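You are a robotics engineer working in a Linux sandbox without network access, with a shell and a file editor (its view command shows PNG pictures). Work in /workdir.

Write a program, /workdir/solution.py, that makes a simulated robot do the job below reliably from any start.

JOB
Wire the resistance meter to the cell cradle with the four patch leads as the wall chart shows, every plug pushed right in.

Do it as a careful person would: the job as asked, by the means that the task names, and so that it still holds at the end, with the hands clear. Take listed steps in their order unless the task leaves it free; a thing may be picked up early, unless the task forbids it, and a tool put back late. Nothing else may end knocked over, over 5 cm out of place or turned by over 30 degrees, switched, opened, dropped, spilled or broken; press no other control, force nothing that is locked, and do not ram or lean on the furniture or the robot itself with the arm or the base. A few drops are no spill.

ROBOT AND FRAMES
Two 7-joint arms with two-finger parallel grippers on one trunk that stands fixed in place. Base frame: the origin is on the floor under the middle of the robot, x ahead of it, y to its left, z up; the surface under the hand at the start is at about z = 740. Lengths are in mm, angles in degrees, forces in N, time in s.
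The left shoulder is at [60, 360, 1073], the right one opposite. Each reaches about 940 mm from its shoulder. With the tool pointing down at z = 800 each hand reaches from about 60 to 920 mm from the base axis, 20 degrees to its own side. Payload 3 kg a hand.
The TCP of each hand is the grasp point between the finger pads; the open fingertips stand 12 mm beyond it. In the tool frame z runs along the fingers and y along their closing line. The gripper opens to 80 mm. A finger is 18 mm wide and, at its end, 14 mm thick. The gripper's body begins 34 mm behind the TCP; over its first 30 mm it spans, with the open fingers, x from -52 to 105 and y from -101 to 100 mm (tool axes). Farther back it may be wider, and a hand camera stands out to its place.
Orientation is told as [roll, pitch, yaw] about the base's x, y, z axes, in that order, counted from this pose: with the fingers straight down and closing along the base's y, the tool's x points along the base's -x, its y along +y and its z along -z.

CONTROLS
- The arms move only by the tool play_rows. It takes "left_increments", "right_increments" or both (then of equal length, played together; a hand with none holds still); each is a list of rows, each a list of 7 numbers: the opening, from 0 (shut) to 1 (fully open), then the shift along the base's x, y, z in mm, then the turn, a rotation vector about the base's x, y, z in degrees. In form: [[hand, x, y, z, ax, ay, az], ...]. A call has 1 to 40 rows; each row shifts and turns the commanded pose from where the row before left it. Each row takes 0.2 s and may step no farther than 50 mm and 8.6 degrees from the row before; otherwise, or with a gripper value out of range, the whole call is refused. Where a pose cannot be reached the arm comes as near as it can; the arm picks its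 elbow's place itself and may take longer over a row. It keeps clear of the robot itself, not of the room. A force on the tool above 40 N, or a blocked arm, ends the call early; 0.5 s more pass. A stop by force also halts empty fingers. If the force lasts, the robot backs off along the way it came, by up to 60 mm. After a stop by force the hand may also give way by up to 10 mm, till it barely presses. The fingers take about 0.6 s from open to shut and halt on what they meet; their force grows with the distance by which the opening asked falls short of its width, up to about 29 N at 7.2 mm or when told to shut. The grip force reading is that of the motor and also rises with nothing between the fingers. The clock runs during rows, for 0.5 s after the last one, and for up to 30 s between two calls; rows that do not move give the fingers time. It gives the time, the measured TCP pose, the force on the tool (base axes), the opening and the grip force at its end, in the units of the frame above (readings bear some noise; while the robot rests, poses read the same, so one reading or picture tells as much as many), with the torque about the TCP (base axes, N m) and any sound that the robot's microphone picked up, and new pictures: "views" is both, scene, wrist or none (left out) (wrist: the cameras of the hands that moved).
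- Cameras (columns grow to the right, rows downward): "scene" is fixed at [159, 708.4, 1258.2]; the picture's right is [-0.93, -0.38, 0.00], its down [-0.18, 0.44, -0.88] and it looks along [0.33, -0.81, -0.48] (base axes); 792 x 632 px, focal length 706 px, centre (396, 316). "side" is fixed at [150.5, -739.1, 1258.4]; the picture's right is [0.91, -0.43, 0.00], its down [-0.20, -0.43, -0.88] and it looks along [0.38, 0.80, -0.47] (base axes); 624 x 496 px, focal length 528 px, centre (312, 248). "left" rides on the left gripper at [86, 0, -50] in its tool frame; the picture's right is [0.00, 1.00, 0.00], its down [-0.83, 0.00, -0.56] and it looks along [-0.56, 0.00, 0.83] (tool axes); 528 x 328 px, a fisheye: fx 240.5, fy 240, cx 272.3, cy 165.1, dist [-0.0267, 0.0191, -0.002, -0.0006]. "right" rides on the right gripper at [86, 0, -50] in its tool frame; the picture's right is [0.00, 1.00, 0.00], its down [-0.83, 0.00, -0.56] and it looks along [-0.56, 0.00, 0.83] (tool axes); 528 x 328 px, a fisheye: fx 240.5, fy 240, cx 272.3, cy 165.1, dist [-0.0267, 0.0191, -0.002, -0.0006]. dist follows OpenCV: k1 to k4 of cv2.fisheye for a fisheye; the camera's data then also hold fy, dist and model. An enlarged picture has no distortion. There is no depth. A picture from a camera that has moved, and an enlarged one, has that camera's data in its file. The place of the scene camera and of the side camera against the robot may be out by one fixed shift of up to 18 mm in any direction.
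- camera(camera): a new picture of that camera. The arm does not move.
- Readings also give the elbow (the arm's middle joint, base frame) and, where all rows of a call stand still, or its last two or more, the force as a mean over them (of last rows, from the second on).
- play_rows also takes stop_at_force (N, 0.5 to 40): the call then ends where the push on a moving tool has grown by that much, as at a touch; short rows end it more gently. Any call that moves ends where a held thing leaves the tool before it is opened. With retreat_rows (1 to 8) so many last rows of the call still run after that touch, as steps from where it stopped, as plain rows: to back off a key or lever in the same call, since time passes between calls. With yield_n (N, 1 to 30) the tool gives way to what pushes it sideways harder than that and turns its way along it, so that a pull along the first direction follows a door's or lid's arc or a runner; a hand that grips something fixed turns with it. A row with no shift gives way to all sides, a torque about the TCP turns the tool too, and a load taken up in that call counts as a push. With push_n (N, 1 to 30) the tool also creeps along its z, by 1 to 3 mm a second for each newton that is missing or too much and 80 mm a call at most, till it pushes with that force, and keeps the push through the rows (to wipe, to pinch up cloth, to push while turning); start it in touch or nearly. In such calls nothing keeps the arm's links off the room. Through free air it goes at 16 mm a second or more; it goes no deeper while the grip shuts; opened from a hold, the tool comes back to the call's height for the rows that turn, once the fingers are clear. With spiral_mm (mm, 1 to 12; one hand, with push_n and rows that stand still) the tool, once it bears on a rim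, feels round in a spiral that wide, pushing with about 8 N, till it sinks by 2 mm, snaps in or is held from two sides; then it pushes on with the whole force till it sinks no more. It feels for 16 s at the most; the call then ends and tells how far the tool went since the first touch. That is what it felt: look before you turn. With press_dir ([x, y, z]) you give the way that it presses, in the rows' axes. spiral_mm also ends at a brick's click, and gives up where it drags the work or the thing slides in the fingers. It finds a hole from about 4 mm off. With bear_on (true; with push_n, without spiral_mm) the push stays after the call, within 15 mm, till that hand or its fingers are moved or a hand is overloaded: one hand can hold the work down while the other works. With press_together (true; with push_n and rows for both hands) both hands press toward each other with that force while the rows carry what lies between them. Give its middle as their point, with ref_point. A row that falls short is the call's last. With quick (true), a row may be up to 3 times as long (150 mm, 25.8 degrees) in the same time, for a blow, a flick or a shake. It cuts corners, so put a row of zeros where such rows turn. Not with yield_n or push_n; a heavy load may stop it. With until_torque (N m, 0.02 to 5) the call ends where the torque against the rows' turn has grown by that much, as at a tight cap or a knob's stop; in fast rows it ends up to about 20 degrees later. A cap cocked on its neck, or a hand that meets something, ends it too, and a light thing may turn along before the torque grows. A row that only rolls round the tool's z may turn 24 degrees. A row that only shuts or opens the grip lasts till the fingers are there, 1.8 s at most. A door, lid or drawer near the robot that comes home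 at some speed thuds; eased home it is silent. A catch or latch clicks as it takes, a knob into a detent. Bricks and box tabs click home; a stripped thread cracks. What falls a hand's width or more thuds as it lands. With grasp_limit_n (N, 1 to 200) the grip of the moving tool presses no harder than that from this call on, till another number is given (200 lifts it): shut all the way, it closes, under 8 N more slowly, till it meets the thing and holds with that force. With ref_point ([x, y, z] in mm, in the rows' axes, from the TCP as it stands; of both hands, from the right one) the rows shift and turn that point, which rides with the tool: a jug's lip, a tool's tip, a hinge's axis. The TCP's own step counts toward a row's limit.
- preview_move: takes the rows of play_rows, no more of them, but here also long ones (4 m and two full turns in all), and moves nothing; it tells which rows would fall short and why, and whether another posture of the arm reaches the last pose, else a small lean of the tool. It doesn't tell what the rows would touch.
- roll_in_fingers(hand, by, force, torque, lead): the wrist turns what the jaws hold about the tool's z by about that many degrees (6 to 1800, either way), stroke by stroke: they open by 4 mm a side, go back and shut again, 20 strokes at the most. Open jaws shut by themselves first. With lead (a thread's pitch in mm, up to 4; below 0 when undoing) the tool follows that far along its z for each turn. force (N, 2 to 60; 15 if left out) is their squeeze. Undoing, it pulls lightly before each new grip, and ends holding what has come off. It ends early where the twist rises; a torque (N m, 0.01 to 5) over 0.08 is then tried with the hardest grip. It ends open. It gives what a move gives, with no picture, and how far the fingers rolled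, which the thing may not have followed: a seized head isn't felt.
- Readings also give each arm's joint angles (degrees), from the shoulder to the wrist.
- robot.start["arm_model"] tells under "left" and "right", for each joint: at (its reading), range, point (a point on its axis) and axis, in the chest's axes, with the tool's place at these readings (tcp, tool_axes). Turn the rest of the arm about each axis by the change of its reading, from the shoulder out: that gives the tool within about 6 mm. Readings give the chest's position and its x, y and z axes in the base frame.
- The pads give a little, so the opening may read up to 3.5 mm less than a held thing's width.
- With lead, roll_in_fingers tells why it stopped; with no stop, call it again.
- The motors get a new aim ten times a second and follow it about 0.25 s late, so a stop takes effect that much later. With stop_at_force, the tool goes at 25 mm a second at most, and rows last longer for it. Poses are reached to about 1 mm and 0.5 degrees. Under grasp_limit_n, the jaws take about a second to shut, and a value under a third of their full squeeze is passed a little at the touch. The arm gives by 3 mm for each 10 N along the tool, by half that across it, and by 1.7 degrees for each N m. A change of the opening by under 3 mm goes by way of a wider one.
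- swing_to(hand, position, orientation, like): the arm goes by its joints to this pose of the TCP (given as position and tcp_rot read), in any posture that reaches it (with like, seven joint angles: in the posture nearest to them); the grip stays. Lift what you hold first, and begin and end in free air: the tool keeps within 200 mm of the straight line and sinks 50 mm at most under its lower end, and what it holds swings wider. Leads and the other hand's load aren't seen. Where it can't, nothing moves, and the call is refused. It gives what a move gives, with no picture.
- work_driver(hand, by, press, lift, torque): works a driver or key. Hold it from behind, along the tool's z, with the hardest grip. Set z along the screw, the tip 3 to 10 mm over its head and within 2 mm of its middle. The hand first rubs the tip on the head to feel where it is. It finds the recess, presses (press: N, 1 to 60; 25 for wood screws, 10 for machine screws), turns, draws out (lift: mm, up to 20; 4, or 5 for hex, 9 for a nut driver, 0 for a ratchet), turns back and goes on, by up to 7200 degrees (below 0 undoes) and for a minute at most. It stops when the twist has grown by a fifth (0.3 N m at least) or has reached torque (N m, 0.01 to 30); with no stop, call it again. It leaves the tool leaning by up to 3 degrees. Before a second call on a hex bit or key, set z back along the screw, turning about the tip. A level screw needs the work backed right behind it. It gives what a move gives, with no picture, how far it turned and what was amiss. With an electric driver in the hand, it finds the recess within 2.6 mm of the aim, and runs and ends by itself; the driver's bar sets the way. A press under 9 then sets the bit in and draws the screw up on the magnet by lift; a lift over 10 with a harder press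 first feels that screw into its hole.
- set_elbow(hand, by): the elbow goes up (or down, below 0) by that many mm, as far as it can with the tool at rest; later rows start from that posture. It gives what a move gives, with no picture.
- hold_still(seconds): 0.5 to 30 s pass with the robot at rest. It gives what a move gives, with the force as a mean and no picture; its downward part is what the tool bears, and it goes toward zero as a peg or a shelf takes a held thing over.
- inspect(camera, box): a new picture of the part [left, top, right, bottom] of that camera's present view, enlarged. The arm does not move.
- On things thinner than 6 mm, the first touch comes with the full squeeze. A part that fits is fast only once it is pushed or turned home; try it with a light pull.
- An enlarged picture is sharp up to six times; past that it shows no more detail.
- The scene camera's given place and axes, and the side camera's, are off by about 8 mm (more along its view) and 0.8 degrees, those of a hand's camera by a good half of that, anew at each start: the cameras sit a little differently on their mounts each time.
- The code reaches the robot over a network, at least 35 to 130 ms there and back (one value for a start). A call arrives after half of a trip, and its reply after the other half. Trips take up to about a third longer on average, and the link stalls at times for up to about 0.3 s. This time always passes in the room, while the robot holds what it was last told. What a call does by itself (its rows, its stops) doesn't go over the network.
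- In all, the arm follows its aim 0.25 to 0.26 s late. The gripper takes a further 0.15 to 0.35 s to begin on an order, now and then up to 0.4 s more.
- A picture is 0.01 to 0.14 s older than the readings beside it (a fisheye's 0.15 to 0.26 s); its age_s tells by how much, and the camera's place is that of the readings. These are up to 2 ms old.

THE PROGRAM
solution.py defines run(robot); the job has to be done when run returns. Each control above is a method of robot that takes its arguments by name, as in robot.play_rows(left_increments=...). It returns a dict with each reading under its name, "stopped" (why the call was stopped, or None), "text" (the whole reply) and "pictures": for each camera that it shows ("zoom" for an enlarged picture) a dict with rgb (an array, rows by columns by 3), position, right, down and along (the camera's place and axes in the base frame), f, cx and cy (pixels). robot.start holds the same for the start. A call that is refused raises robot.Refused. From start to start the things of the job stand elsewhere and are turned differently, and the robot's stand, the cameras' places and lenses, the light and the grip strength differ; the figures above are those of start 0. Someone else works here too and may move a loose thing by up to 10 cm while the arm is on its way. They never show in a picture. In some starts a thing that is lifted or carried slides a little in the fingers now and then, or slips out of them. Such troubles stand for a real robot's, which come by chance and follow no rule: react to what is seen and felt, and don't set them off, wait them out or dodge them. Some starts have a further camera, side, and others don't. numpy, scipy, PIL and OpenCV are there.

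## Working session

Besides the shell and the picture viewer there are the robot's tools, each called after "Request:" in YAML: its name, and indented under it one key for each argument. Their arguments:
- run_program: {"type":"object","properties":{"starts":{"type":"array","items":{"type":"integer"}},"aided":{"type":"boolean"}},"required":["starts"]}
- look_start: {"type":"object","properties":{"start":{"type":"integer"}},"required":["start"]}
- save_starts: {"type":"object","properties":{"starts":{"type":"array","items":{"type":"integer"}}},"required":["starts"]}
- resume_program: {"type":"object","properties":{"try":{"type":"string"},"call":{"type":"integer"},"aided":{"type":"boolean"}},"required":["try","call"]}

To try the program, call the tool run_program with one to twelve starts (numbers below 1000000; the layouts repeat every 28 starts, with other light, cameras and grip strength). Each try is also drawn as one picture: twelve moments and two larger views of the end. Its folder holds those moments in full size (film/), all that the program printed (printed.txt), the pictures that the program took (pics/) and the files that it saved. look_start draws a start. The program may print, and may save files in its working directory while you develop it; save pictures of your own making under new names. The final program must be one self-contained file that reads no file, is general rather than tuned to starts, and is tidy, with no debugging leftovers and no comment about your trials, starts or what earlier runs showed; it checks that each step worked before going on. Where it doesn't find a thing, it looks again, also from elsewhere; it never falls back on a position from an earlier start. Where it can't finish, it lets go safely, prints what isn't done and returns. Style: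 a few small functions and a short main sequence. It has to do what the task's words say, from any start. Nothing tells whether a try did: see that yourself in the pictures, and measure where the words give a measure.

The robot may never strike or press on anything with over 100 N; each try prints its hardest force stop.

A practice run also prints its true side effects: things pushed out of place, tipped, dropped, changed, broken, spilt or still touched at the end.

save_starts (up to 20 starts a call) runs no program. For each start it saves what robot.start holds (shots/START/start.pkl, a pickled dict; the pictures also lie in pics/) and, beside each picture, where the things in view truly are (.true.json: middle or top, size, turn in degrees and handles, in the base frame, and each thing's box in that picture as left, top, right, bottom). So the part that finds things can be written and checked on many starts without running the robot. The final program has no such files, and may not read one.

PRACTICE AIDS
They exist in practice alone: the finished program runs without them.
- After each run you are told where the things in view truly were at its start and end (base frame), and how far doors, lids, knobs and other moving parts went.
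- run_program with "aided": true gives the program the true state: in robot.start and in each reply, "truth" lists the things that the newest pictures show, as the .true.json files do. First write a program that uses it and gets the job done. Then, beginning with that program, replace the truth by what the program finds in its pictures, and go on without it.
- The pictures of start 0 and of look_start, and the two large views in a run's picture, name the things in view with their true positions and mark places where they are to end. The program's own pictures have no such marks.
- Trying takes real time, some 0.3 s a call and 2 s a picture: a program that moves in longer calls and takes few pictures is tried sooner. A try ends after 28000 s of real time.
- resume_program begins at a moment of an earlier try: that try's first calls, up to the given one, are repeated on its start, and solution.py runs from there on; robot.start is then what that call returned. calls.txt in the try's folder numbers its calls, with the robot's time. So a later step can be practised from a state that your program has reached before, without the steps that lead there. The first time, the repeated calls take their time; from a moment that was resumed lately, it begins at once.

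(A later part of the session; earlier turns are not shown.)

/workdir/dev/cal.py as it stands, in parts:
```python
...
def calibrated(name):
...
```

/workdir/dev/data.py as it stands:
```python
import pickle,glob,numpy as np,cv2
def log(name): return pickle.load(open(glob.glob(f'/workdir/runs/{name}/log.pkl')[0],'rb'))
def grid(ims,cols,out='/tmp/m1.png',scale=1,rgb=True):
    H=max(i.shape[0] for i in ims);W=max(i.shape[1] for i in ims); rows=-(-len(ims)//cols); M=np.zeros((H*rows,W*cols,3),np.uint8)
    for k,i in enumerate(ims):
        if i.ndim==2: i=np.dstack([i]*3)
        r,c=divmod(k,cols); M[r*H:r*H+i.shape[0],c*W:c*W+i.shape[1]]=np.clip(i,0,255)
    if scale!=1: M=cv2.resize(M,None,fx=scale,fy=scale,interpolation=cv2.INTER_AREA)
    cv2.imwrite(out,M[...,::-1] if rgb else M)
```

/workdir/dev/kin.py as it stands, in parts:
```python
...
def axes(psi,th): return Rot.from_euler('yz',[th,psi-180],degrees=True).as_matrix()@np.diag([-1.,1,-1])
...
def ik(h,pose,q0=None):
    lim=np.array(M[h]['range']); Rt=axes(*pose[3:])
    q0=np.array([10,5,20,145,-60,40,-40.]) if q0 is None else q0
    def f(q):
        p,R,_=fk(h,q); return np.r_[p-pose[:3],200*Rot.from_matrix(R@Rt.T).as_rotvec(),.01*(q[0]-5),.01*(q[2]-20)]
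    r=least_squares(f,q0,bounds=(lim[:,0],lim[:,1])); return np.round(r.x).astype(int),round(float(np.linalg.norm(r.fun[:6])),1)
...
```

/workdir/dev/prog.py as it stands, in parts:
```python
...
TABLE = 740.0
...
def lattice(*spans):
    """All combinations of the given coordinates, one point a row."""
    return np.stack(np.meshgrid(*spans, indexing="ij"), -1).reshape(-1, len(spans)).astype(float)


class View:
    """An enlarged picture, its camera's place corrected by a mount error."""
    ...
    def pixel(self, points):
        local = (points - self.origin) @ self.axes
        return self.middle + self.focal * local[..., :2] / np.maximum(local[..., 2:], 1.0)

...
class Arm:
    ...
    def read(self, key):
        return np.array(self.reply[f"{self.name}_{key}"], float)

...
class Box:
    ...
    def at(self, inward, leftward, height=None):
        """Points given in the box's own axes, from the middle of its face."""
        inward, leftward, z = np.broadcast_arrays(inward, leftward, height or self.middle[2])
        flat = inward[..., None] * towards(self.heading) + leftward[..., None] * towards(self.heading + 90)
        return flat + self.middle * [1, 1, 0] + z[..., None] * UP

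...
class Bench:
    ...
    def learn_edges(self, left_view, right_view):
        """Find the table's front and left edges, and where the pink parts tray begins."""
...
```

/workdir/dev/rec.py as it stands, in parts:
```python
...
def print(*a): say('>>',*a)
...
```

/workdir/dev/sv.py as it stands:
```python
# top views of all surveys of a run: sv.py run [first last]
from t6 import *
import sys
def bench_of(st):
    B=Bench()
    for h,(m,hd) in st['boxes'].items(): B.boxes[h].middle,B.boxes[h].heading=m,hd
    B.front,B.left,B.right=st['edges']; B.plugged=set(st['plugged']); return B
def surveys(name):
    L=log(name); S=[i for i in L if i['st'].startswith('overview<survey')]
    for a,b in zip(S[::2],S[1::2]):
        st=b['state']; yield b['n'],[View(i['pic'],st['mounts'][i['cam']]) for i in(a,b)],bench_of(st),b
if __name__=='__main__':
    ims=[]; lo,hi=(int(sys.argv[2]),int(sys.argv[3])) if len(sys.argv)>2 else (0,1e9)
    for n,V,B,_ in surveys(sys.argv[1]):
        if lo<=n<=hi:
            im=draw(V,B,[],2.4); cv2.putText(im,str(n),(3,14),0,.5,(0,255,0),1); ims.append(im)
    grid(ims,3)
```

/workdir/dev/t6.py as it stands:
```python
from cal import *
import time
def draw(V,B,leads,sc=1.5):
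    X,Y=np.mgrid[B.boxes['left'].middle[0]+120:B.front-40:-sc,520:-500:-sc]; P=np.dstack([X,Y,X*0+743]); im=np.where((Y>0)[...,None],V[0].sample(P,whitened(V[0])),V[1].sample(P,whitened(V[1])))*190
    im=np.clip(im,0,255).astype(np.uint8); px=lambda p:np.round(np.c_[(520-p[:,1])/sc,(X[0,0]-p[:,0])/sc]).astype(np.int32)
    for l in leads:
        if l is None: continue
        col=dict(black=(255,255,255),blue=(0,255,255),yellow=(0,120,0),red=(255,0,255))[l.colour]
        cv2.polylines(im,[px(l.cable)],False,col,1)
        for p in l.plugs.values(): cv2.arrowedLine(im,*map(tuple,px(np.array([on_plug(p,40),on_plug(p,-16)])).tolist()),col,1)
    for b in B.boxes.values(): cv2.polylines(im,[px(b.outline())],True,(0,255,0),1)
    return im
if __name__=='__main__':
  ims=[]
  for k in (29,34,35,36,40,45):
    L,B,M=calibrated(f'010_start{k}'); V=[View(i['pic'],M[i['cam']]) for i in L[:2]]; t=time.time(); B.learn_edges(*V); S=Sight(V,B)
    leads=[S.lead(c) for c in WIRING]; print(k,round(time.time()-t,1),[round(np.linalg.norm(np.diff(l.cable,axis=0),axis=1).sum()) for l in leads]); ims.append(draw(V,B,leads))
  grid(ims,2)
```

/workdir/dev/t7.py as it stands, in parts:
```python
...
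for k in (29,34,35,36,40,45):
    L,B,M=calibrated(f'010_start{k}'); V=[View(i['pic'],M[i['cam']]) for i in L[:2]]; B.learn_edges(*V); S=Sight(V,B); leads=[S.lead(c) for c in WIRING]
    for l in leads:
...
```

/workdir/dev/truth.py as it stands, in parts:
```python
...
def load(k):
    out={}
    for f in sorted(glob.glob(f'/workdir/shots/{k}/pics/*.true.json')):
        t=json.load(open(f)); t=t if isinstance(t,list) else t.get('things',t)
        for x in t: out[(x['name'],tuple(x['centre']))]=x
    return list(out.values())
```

View /tmp/m1.png

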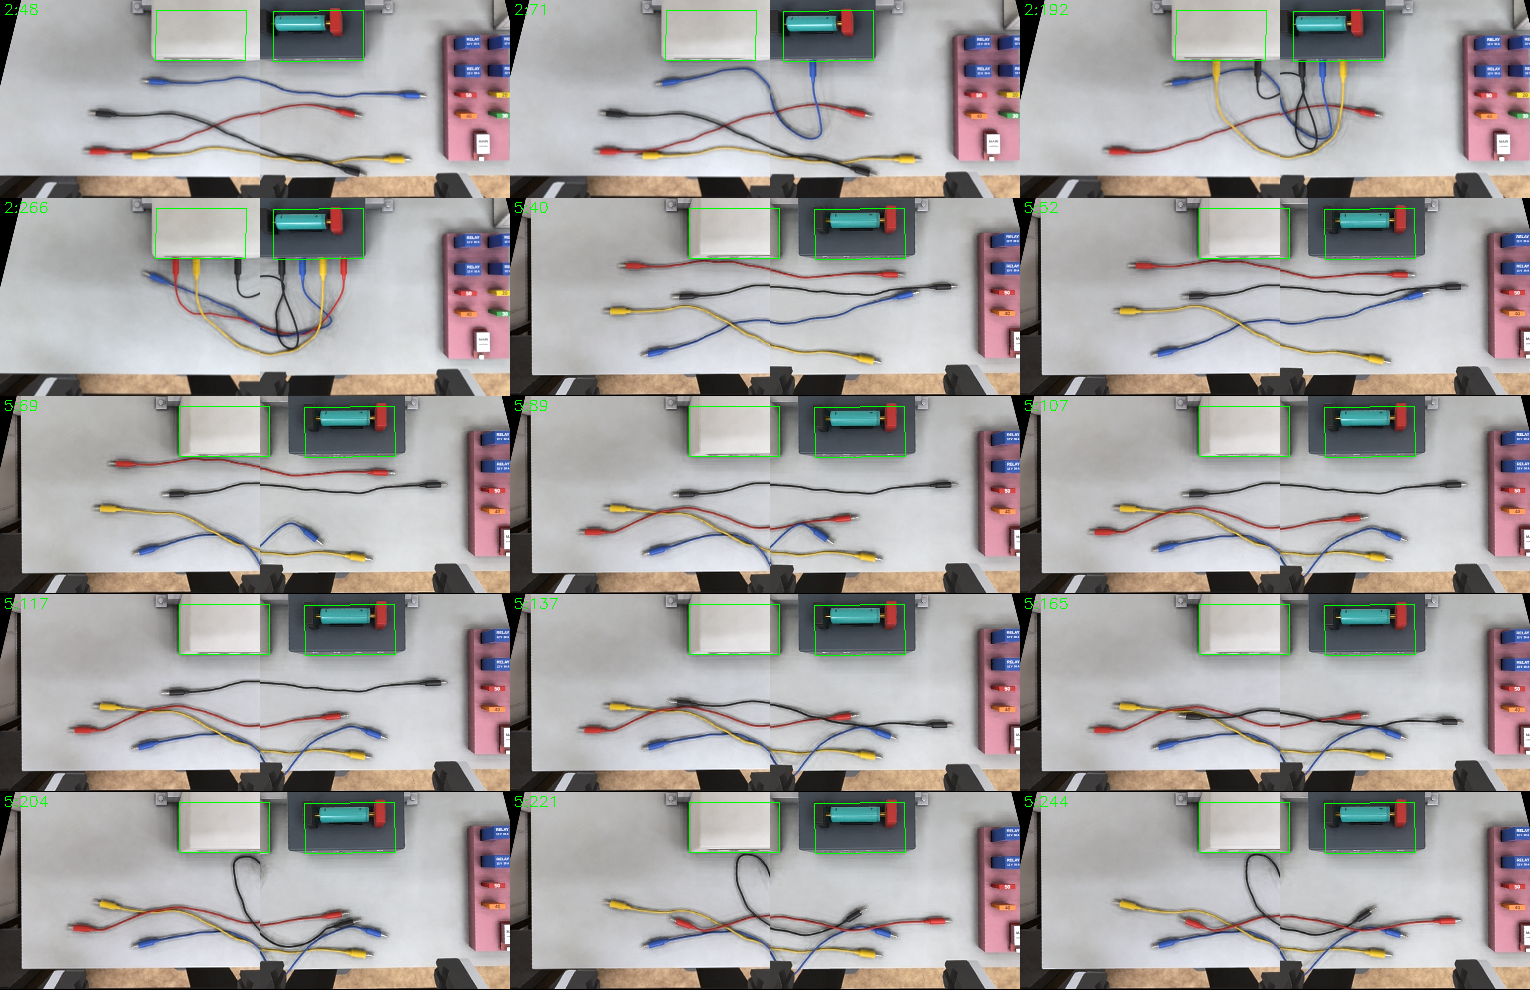

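```bash
cd /workdir/dev; cat > pics.py <<'E'
# pics.py scale cols run:n,n run:n ... -> /tmp/m1.png
from sv import *
sc,cols=float(sys.argv[1]),int(sys.argv[2]); ims=[]
for a in sys.argv[3:]:
    run,ns=a.split(':'); L=log(run)
    for n in map(int,ns.split(',')):
        i=min(L,key=lambda i:abs(i['n']-n))
        im=cv2.resize(np.array(i['pic']['rgb']),None,fx=sc,fy=sc,interpolation=cv2.INTER_AREA); cv2.putText(im,str(i['n']),(3,14),0,.5,(0,255,0),1); ims.append(im)
grid(ims,cols)
E
python3 pics.py .4 4 019_start8:44,46,50,72 019_start5:111,141,225,249 && python3 - <<'E'
from sv import *
for i in log('019_start8'):
    if i['n'] in (35,36,44,46,72): print(i['n'],i['state']['boxes']['right'],[t for t in i['truth'] if 'cradle' in t['name']])
E
```

```text
36 (array([ 446.59, -129.77,  785.  ]), np.float64(9.064624437753736)) [{'name': 'cell cradle', 'centre': [502.0, -118.0, 795.0], 'size': [184.0, 100.0, 110.0], 'yaw': -81.0, 'tilt': 0, 'foot_top_z': [740.0, 851.0]}]
44 (array([ 473.8 , -126.84,  785.  ]), np.float64(-0.485405725321303)) [{'name': 'cell cradle', 'centre': [522.0, -115.0, 795.0], 'size': [184.0, 100.0, 110.0], 'yaw': -81.0, 'tilt': 0, 'foot_top_z': [740.0, 850.0]}]
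46 (array([ 473.8 , -126.84,  785.  ]), np.float64(-0.485405725321303)) [{'name': 'cell cradle', 'centre': [522.0, -115.0, 795.0], 'size': [184.0, 100.0, 110.0], 'yaw': -81.0, 'tilt': 0, 'foot_top_z': [740.0, 850.0]}]
72 (array([ 482.27, -126.91,  785.  ]), np.float64(-0.485405725321303)) [{'name': 'cell cradle', 'centre': [532.0, -115.0, 795.0], 'size': [184.0, 100.0, 110.0], 'yaw': -88.0, 'tilt': 0, 'foot_top_z': [740.0, 850.0]}]
```

View /tmp/m1.png

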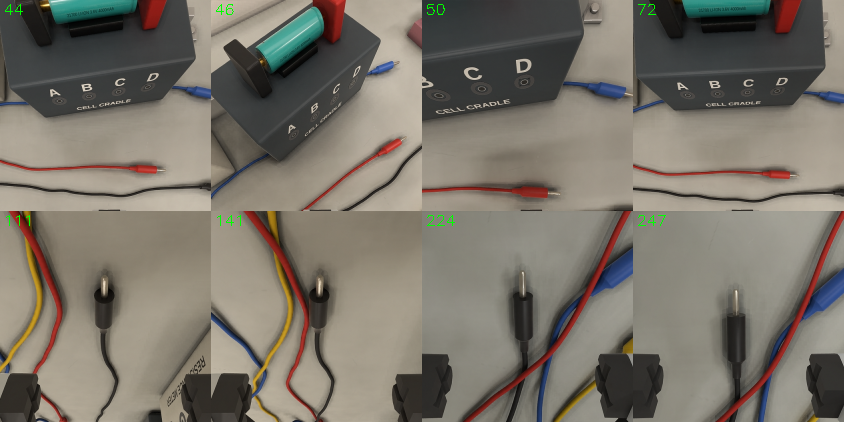

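```bash
cd /workdir/runs; grep -n -B14 -A8 'cell 55' 019_start8/log.txt | cut -c1-170; tail -5 019_start8/log.txt | cut -c1-200; python3 - <<'E'
import sys; sys.path.insert(0,'/workdir/dev')
from data import *
last=None
for i in log('019_start8'):
    c=[(t['centre'],t['yaw']) for t in (i['truth'] or []) if 'cradle' in t['name']]
    if c and c!=last: print(i['n'],c); last=c
E
```

```text
325-#260 t541 l [471.5,-73.9,801.8] h-0 l33 F[-20,-1,1] g0.0 q[-12,62,66,121,-112,66,-63] unhook  
326-#261 t544 l [432.0,-70.7,800.3] h0 l34 F[0,0,0] g0.0 q[-10,60,66,126,-111,69,-58] unhook  
327-#262 t548 l [467.0,470.4,931.0] h60 l20 F[0,-1,0] g0.0 q[-114,57,101,153,-86,69,-75] work_with<unhook  
328-#263 t548 r [356.0,-311.9,799.6] h-106 l15 F[4,4,-3] g10.8 q[35,4,-26,166,-34,20,-30] carry<lay_down<unhook  
329-#264 t559 r [305.7,-89.6,793.8] h-100 l15 F[3,-3,-2] g10.5 q[51,12,-2,152,-14,30,-18] travel<carry<lay_down  
330-#265 t560 r [306.3,-84.4,784.3] h-100 l15 F[3,-3,-1] g10.5 q[52,14,-2,151,-16,28,-16] lay_down<unhook  
331-#266 t562 r [307.0,-83.8,769.3] h-100 l15 F[2,-2,-1] g10.5 q[52,18,-3,150,-16,26,-16] put_down<lay_down<unhook  
332-#267 t563 r [307.5,-83.5,760.1] h-100 l15 F[2,-2,0] g10.5 q[54,19,-4,150,-15,24,-16] put_down<lay_down<unhook  STOP stopped in row 5 (right hand): the force on the to
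333-#268 t564 r [306.8,-82.0,759.9] h-100 l15 F[0,0,1] g19.7 q[54,19,-4,150,-15,24,-16] grip<put_down<lay_down  
334-#269 t566 r [307.3,-84.6,809.4] h-99 l15 F[-1,0,1] g19.7 q[53,10,-3,152,-13,32,-19] put_down<lay_down<unhook  
335-#270 t570 r [405.0,-199.4,998.3] h0 l20 F[0,-1,0] g79.3 q[48,-33,-25,165,-40,34,-124] look_down<overview<survey  
336-#271 t573 l [403.0,197.8,1002.3] h0 l20 F[0,-1,0] g79.7 q[-92,62,120,160,-74,67,-102] look_down<overview<survey  
337-#272 pic left overview<survey
338-#273 pic right overview<survey
339:>> cell 55.3
340->> the cradle has been moved
341-== #273 let_go
342-== #273 spot_boxes
343-#274 pic left overview<spot_boxes<find_boxes
344-#275 pic right overview<spot_boxes<find_boxes
345-#276 t576 l [344.5,176.7,901.6] h-0 l34 F[-1,0,-1] g79.7 q[-121,22,148,170,-100,25,-61] spot_boxes<find_boxes  
346-#277 pic left spot_boxes<find_boxes
347-#278 t579 r [469.0,-471.5,930.5] h-60 l20 F[0,-1,0] g79.3 q[20,-12,-36,156,-49,28,-94] work_with<sight_sockets<find_boxes  
#902 t1481 r [357.1,-17.0,797.1] h-0 l34 F[0,0,0] g19.9 q[-30,74,75,148,-124,87,-56] grip<let_go  
#903 t1483 r [356.2,-17.6,847.3] h-0 l34 F[0,0,0] g19.9 q[-34,73,84,150,-117,89,-59] let_go  
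#904 t1485 l [403.2,197.8,1000.0] h0 l20 F[0,-1,0] g79.7 q[-103,48,128,162,-65,52,-107] look_down  
#905 t1489 r [404.4,-201.5,1000.4] h0 l20 F[0,-1,0] g80.0 q[-81,83,114,160,-85,88,-100] look_down  
>> Not done: [('meter', 'black'), ('meter', 'blue'), ('meter', 'yellow'), ('meter', 'red'), ('cradle', 'black'), ('cradle', 'blue'), ('cradle', 'yellow'), ('cradle', 'red')]
3 [([502.0, -118.0, 795.0], -81.0)]
44 [([522.0, -115.0, 795.0], -81.0)]
72 [([532.0, -115.0, 795.0], -88.0)]
97 [([533.0, -115.0, 795.0], -89.0)]
123 [([535.0, -116.0, 795.0], -90.0)]
159 [([534.0, -117.0, 795.0], -90.0)]
192 [([534.0, -118.0, 795.0], -90.0)]
209 [([534.0, -118.0, 795.0], -89.0)]
226 [([534.0, -119.0, 795.0], -89.0)]
243 [([533.0, -119.0, 795.0], -89.0)]
257 [([536.0, -119.0, 796.0], -90.0)]
272 [([495.0, -97.0, 795.0], -122.0)]
295 [([496.0, -100.0, 795.0], -120.0)]
327 [([502.0, -98.0, 795.0], -114.0)]
354 [([506.0, -98.0, 795.0], -110.0)]
381 [([508.0, -98.0, 795.0], -109.0)]
408 [([509.0, -98.0, 795.0], -108.0)]
435 [([510.0, -98.0, 795.0], -107.0)]
489 [([511.0, -98.0, 795.0], -107.0)]
516 [([512.0, -98.0, 795.0], -106.0)]
726 [([513.0, -98.0, 795.0], -106.0)]
805 [([513.0, -98.0, 795.0], -105.0)]
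```

```bash
cd /workdir/runs; sed -n '306,326p' 019_start8/log.txt | cut -c1-160; cd ../dev; python3 pics.py .55 3 019_start8:256,258,273
```

```text
>> cell 3.0
>> outs {}
== #244 unhook cradle hold(blue,right,[479, -293, 755, -106, 15],s=5) [307, -85, 795, -100, 15]..[307, -85, 755, -100, 15]
#245 t501 l [469.3,468.8,930.1] h60 l20 F[-1,0,0] g79.9 q[-112,63,100,152,-89,75,-74] work_with<take<unhook  
#246 t505 r [478.7,-292.6,810.8] h-107 l15 F[0,0,0] g60.1 q[28,15,-16,146,-19,29,-43] travel<take<unhook  
#247 pic right take<unhook
#248 t508 r [478.3,-290.2,771.3] h-106 l15 F[0,0,0] g20.0 q[29,22,-16,144,-18,23,-43] take<unhook  
#249 t509 r [479.0,-291.5,769.5] h-106 l15 F[0,0,0] g20.0 q[29,22,-16,144,-18,23,-43] take<unhook  
#250 t511 r [479.5,-291.9,754.2] h-106 l15 F[-1,0,3] g20.0 q[29,25,-16,143,-18,21,-43] take<unhook  STOP stopped in row 8 (right hand): the force on the to
#251 t512 r [479.5,-291.9,754.4] h-106 l15 F[0,-1,1] g10.9 q[29,25,-16,143,-18,21,-43] grip<take<unhook  
== #251 touch_face left cradle 45 800.0
#252 t518 l [440.1,-59.9,889.7] h2 l34 F[0,-1,1] g0.0 q[-20,56,79,129,-102,73,-64] travel<touch_face<unhook  
#253 t522 l [444.9,-71.0,800.7] h0 l34 F[0,0,0] g0.0 q[-12,62,67,125,-113,70,-60] travel<touch_face<unhook  
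#254 t525 l [468.5,-70.7,800.8] h0 l34 F[0,0,-1] g0.0 q[-12,62,66,122,-112,68,-62] touch_face<unhook  STOP stopped in row 14 (left hand): the force on the to
#255 t527 l [471.1,-72.2,801.4] h0 l34 F[-18,3,1] g0.0 q[-12,62,66,121,-112,68,-63] unhook  
#256 t531 l [472.0,-73.9,812.7] h0 l34 F[-20,0,0] g0.0 q[-12,61,67,122,-110,68,-64] unhook  
#257 pic scene probe<unhook
#258 t537 r [356.0,-310.9,789.0] h-107 l15 F[5,3,-2] g10.9 q[36,7,-26,166,-36,18,-28] unhook  STOP stopped in row 5 (right hand): the force on the to
#259 pic scene probe<unhook
#260 t541 l [471.5,-73.9,801.8] h-0 l33 F[-20,-1,1] g0.0 q[-12,62,66,121,-112,66,-63] unhook  
#261 t544 l [432.0,-70.7,800.3] h0 l34 F[0,0,0] g0.0 q[-10,60,66,126,-111,69,-58] unhook  
```

View /tmp/m1.png

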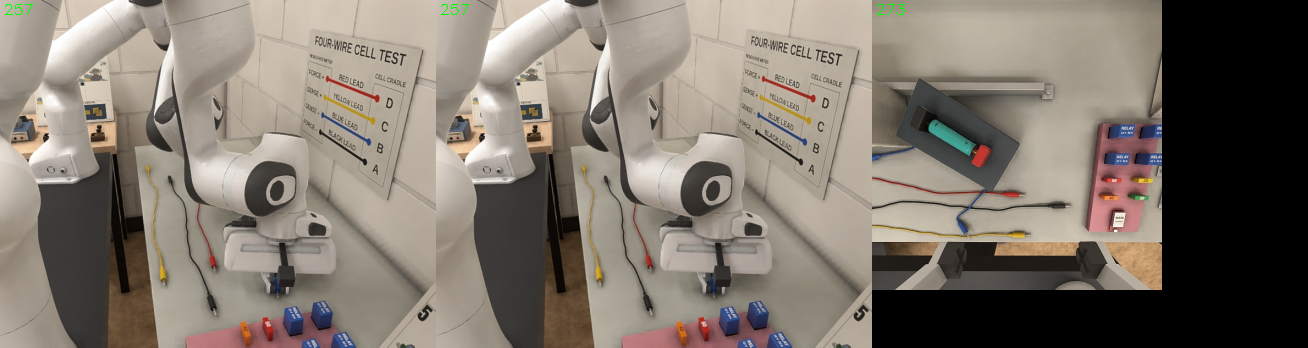

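```bash
cd /workdir/dev; python3 - <<'E'
from sv import *
ims=[]
for k in (34,36,40,45):
    L=log(f'010_start{k}'); c=[i for i in L if i['tag']=='cal']
    for h in('left','right'):
        cc=[i for i in c if i['cam']==h]
        for i in (cc[0],cc[-2]) if (h=='left')==(k==34) else (cc[0],):
            im=cv2.resize(np.array(i['pic']['rgb']),None,fx=.75,fy=.75,interpolation=cv2.INTER_AREA); cv2.putText(im,str(k)+h,(3,14),0,.5,(0,255,0),1); ims.append(im)
grid(ims,3)
E
```

```text
Traceback (most recent call last):
  File "<stdin>", line 7, in <module>
IndexError: list index out of range
```

View /tmp/m1.png

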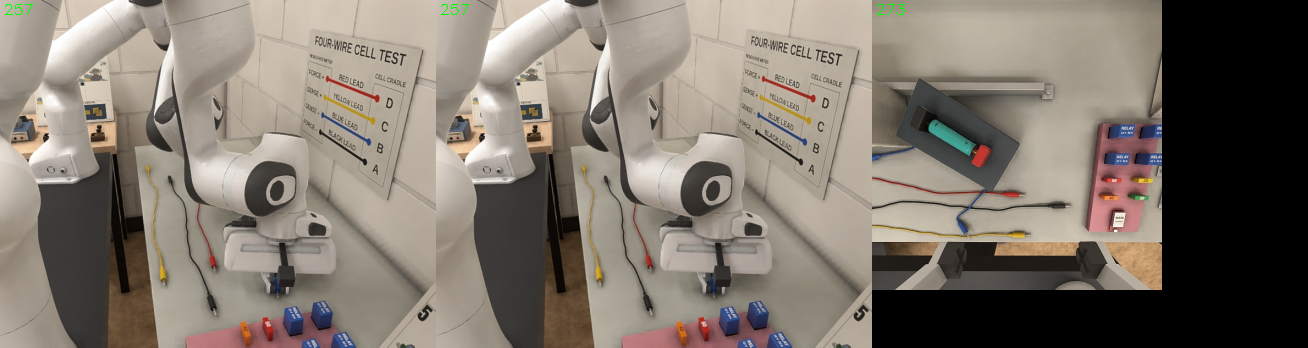

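```bash
cd /workdir/dev; ls ../shots | tr '\n' ' '; ls ../shots/6 ../shots/6/pics; python3 - <<'E'
from sv import *
ims=[]
for k in (34,36,40,45):
    L,B,M=calibrated(f'010_start{k}'); V=[View(i['pic'],M[i['cam']]) for i in L[:2]]; B.learn_edges(*V)
    im=draw(V,B,[],1.3); cv2.putText(im,str(k-28),(3,14),0,.5,(0,255,0),1); ims.append(im)
grid(ims,2); print('ok')
E
```

```text
0 1 10 11 12 13 14 15 16 17 18 19 2 3 4 5 6 7 8 9 ../shots/6:
pics
start.pkl

../shots/6/pics:
000_left.json
000_left.png
000_left.true.json
000_right.json
000_right.png
000_right.true.json
000_scene.json
000_scene.png
000_scene.true.json
000_side.json
000_side.png
000_side.true.json
ok
```

View /tmp/m1.png

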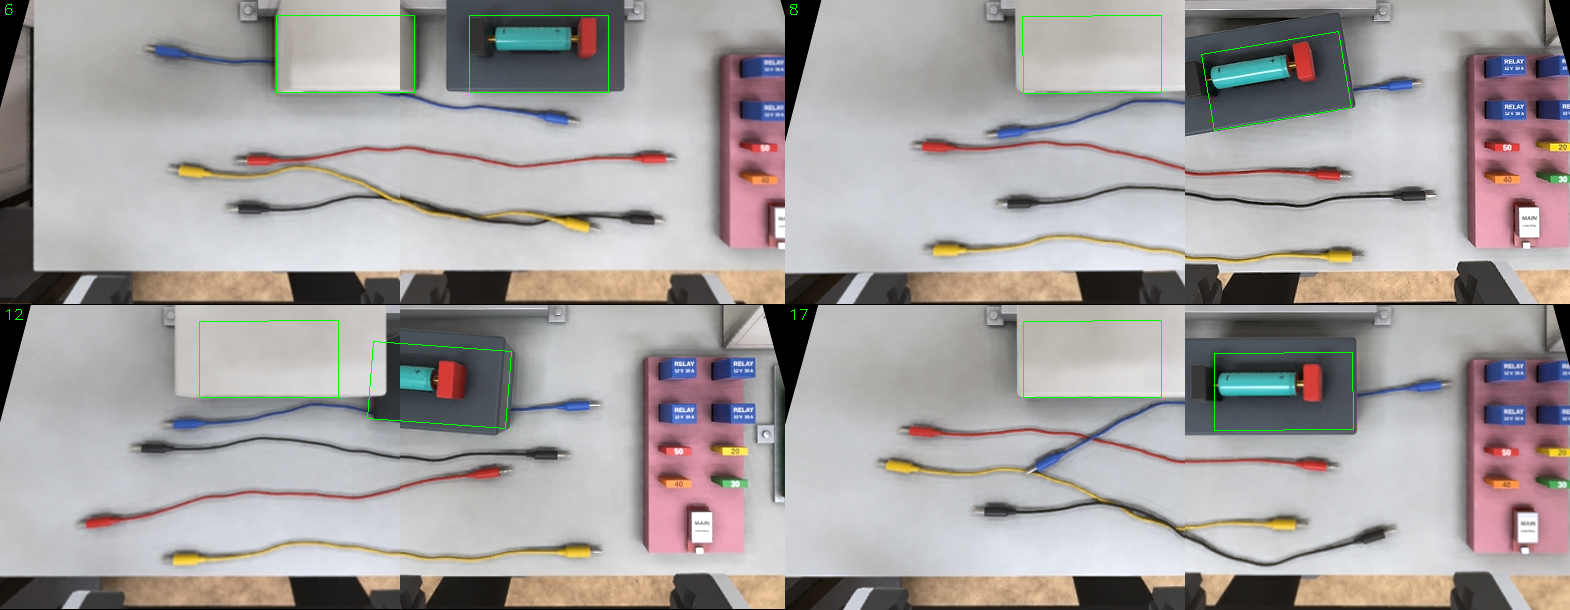

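```bash
cd /workdir/dev; cat kin.py | head -50; python3 - <<'E'
import json,glob
for k in range(20):
    T={}
    for f in glob.glob(f'../shots/{k}/pics/*.true.json'):
        d=json.load(open(f)); d=d if isinstance(d,list) else d.get('things',d)
        for t in d: T.setdefault(t['name'],set()).add((tuple(t['centre']),t.get('yaw')))
    m=list(T['resistance meter'])[0][0]; c,yaw=list(T['cell cradle'])[0]
    print(k,m[:2],[c[0]-m[0],c[1]-m[1]+250,yaw+90],[(p[0][0]-m[0]+50,p[0][1]-m[1]) for p in T['blue banana plug']])
E
```

```text
import pickle,numpy as np
from scipy.spatial.transform import Rotation as Rot
from scipy.optimize import least_squares
S=pickle.load(open('/workdir/shots/0/start.pkl','rb')); M=S['arm_model']; CH=np.array(S['chest position'])
def axes(psi,th): return Rot.from_euler('yz',[th,psi-180],degrees=True).as_matrix()@np.diag([-1.,1,-1])
def fk(h,q):
    m=M[h]; R=np.eye(3); t=np.zeros(3); pts=[]
    for a,p,w,x in zip(m['at'],m['point'],m['axis'],q):
        p=np.array(p); pts.append(R@p+t+CH); r=Rot.from_rotvec(np.array(w)*np.radians(x-a)).as_matrix()
        t=R@(p-r@p)+t; R=R@r
    return R@np.array(m['tcp'])+t+CH, R@np.array(m['tool_axes']).T, np.array(pts)
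def ik(h,pose,q0=None):
    lim=np.array(M[h]['range']); Rt=axes(*pose[3:])
    q0=np.array([10,5,20,145,-60,40,-40.]) if q0 is None else q0
    def f(q):
        p,R,_=fk(h,q); return np.r_[p-pose[:3],200*Rot.from_matrix(R@Rt.T).as_rotvec(),.01*(q[0]-5),.01*(q[2]-20)]
    r=least_squares(f,q0,bounds=(lim[:,0],lim[:,1])); return np.round(r.x).astype(int),round(float(np.linalg.norm(r.fun[:6])),1)
if __name__=='__main__':
    for p in([420,170,1000,0,34],[400,200,1000,0,20],[400,200,1000,20,20],[420,200,1000,0,15],[345,170,850,0,34],[375,224,800,0,34],[375,224,795,0,34],[335,134,795,0,34],[335,250,860,-30,25],[365,80,830,35,45],[405,170,880,0,55],[280,312,756,90,34],[280,400,810,90,34],[280,400,850,90,34],[280,312,850,45,34],[340,300,810,45,34],[340,250,810,0,34],[350,80,900,0,45],[300,130,850,0,34],[280,330,756,90,0],[280,330,850,90,0],[450,330,850,-90,20]):
        print(p,*ik('left',np.array(p,float)))
0 (585.0, 70.0) [0.0, 0.0, 0.0] [(-65.0, -286.0), (-69.0, 228.0)]
1 (535.0, 70.0) [0.0, 0.0, 0.0] [(-40.0, -427.0), (-24.0, 90.0)]
2 (535.0, 120.0) [-19.0, 13.0, 0.0] [(-70.0, -426.0), (-42.0, 92.0)]
3 (535.0, 70.0) [0.0, 0.0, 0.0] [(-42.0, 127.0), (-55.0, -368.0)]
4 (535.0, 70.0) [0.0, 0.0, 0.0] [(-75.0, -343.0), (-71.0, 170.0)]
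5 (535.0, 70.0) [0.0, 0.0, 0.0] [(-73.0, -342.0), (-187.0, 163.0)]
6 (535.0, 70.0) [0.0, 0.0, 0.0] [(-35.0, -277.0), (54.0, 234.0)]
7 (535.0, 70.0) [0.0, 0.0, 0.0] [(-31.0, 248.0), (-29.0, -256.0)]
8 (535.0, 120.0) [-33.0, 12.0, 9.0] [(11.0, -401.0), (-52.0, 112.0)]
9 (635.0, 170.0) [0.0, 0.0, 0.0] [(-30.0, 201.0), (-28.0, -317.0)]
10 (535.0, 70.0) [-1.0, -6.0, 0.0] [(-49.0, -359.0), (-36.0, 159.0)]Traceback (most recent call last):
  File "<stdin>", line 7, in <module>
KeyError: 'resistance meter'
```

```bash
cd /workdir/dev; python3 - <<'E'
import json,glob
for k in range(11,20):
    T={}
    for f in glob.glob(f'../shots/{k}/pics/*.true.json'):
        d=json.load(open(f)); d=d if isinstance(d,list) else d.get('things',d)
        for t in d: T.setdefault(t['name'],set()).add((tuple(t['centre']),t.get('yaw')))
    print(k,[[(*p[0][:2],p[1]) for p in T.get(n,[])] for n in('resistance meter','cell cradle','blue banana plug')])
from kin import *
print(M['left']['range'])
for p in ([330,-180,1255,90,15],[330,-220,1255,90,15],[450,-220,1255,90,15],[450,-220,1300,90,15],[330,-200,1300,90,15],[330,-200,1300,90,0],[330,-200,1300,90,30],[330,-200,1300,90,-15],[610,-125,840,0,34],[610,-125,840,-25,34],[510,-125,840,0,34],[510,-125,840,-25,34],[330,-100,755,90,15],[330,-130,755,90,15]):
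    print(p,*ik('left',np.array(p,float)))
E
python3 - <<'E'
from sv import *
L,B,M=calibrated('010_start45'); c=[i for i in L if i['tag']=='cal' and i['cam']=='right']; b=B.boxes['right']; ims=[]
for i in [L[1]]+c[:2]:
    v=View(i['pic'],M['right']); im=np.array(i['pic']['rgb']).copy()
    for s in(1,-1):
        P=b.at(*lattice([33,67],[s*39,s*55]).T,TABLE+110); Q=b.at(*lattice([33,67],[s*39,s*55]).T,TABLE+78)
        for p in v.pixel(np.r_[P,Q]): cv2.circle(im,tuple(p.round().astype(int).tolist()),2,(0,255,0),-1)
    p=v.pixel(b.at(50,0,TABLE+95)).astype(int); x0=max(p[0]-250,0); y0=max(p[1]-170,0); ims.append(im[y0:y0+340,x0:x0+500])
grid(ims,3); print('ok')
E
```

```text
11 [[], [(514.0, -152.0, -90.0)], [(414.0, -220.0, -8.0), (486.0, 293.0, -8.0)]]
12 [[(535.0, 170.0, -90.0)], [(499.0, -58.0, -95.0)], [(472.0, -235.0, 3.0), (451.0, 282.0, 2.0)]]
13 [[(535.0, 120.0, -90.0)], [(500.0, -129.0, -91.0)], [(435.0, 199.0, -2.0), (419.0, -319.0, -2.0)]]
14 [[(535.0, 70.0, -90.0)], [(508.0, -175.0, -89.0)], [(397.0, -321.0, -4.0), (431.0, 196.0, -4.0)]]
15 [[], [(535.0, -180.0, -90.0)], [(395.0, 335.0, 3.0), (418.0, -179.0, 2.0)]]
16 [[(535.0, 70.0, -90.0)], [(509.0, -147.0, -92.0)], [(486.0, -352.0, 6.0), (430.0, 163.0, 6.0)]]
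17 [[(535.0, 120.0, -90.0)], [(493.0, -127.0, -90.0)], [(499.0, -318.0, 6.0), (400.0, 183.0, 27.0)]]
18 [[(535.0, 70.0, -90.0)], [], [(425.0, 161.0, 13.0), (542.0, -343.0, 19.0)]]
19 [[(535.0, 70.0, -90.0)], [(535.0, -180.0, -90.0)], [(456.0, 176.0, -3.0), (425.0, -341.0, -3.0)]]
[[-164.0, 164.0], [-99.0, 99.0], [-164.0, 164.0], [6.0, 174.0], [-164.0, 164.0], [-33.0, 179.0], [-209.0, 119.0]]
[330, -180, 1255, 90, 15] [ 41  28  40  56 -22 116 -18] 0.0
[330, -220, 1255, 90, 15] [ 70  42  -8  27  -2 124 -27] 4.1
[450, -220, 1255, 90, 15] [ 63  44 -13  27   0 115 -37] 34.9
[450, -220, 1300, 90, 15] [ 64  41 -14  27   0 114 -38] 51.7
[330, -200, 1300, 90, 15] [ 71  38 -11  27  -1 127 -29] 12.0
[330, -200, 1300, 90, 0] [ 36  21  40  61 -14 103 -19] 0.0
[330, -200, 1300, 90, 30] [ 79  41 -26  27   0 132 -36] 43.0
[330, -200, 1300, 90, -15] [ 26   6  39  83   3  79 -26] 0.0
[610, -125, 840, 0, 34] [ 19  48  30  94 -80  40 -81] 0.0
[610, -125, 840, -25, 34] [  15   47   28   97  -83   22 -101] 0.0
[510, -125, 840, 0, 34] [ 20  39  33 109 -84  42 -68] 0.0
[510, -125, 840, -25, 34] [ 17  38  30 111 -94  24 -83] 0.0
[330, -100, 755, 90, 15] [ 24  44  37 115 -45  51   2] 0.0
[330, -130, 755, 90, 15] [ 26  48  38 109 -45  55   2] 0.0
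ok
```

View /tmp/m1.png

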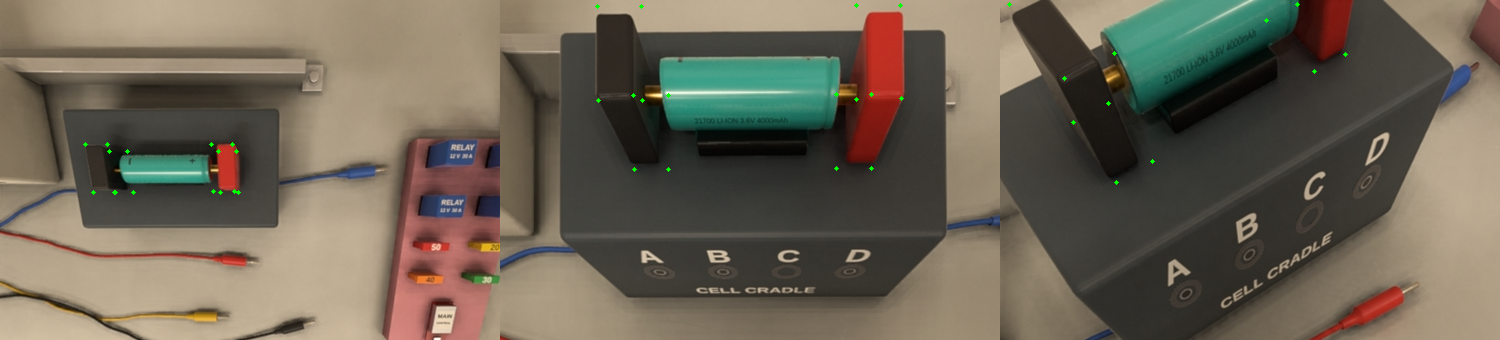

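```bash
cd /workdir/dev; python3 - <<'E'
from kin import *
for p in ([330,-180,1255,90,15],[330,-210,1255,90,15],[450,-180,1255,90,15],[330,-200,1300,90,15],[330,-200,1300,90,0],[330,-160,1255,90,30],[610,-125,840,0,34]):
    p=np.array(p,float); q,e=ik('left',p); 
    print(p,q,e,[round(np.linalg.norm(p[:3]-d*axes(*p[3:])[:,2]-[60,360,1073])) for d in (180,210,240)])
E
python3 - <<'E'
import re
def sub(f,a,b):
    s=open(f).read(); assert s.count(a)==1,(f,a,s.count(a)); open(f,'w').write(s.replace(a,b))
def cut(f,a,b,new):
    s=open(f).read(); i=s.index(a); j=s.index(b,i) if b else len(s); open(f,'w').write(s[:i]+new+s[j:])
import inspect
open('ed.py','w').write('''def sub(f,a,b):
    s=open(f).read(); assert s.count(a)==1,(f,a,s.count(a)); open(f,'w').write(s.replace(a,b))
def cut(f,a,b,new):
    s=open(f).read(); i=s.index(a); j=s.index(b,i) if b else len(s); open(f,'w').write(s[:i]+new+s[j:])
''')
E
mkdir -p old2; cp p?_*.py old2/
```

```text
[ 330. -180. 1255.   90.   15.] [ 41  28  40  56 -22 116 -18] 0.0 [737, 758, 779]
[ 330. -210. 1255.   90.   15.] [ 54  40  35  33 -28 125 -19] 0.0 [761, 782, 802]
[ 450. -180. 1255.   90.   15.] [ 62  43 -13  27  -1 120 -39] 15.3 [789, 808, 828]
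[ 330. -200. 1300.   90.   15.] [ 71  38 -11  27  -1 127 -29] 12.0 [776, 797, 819]
[ 330. -200. 1300.   90.    0.] [ 36  21  40  61 -14 103 -19] 0.0 [743, 760, 778]
[ 330. -160. 1255.   90.   30.] [ 75  43 -20  27  -4 138 -36] 1.7 [748, 772, 797]
[ 610. -125.  840.    0.   34.] [ 19  48  30  94 -80  40 -81] 0.0 [666, 653, 640]
```

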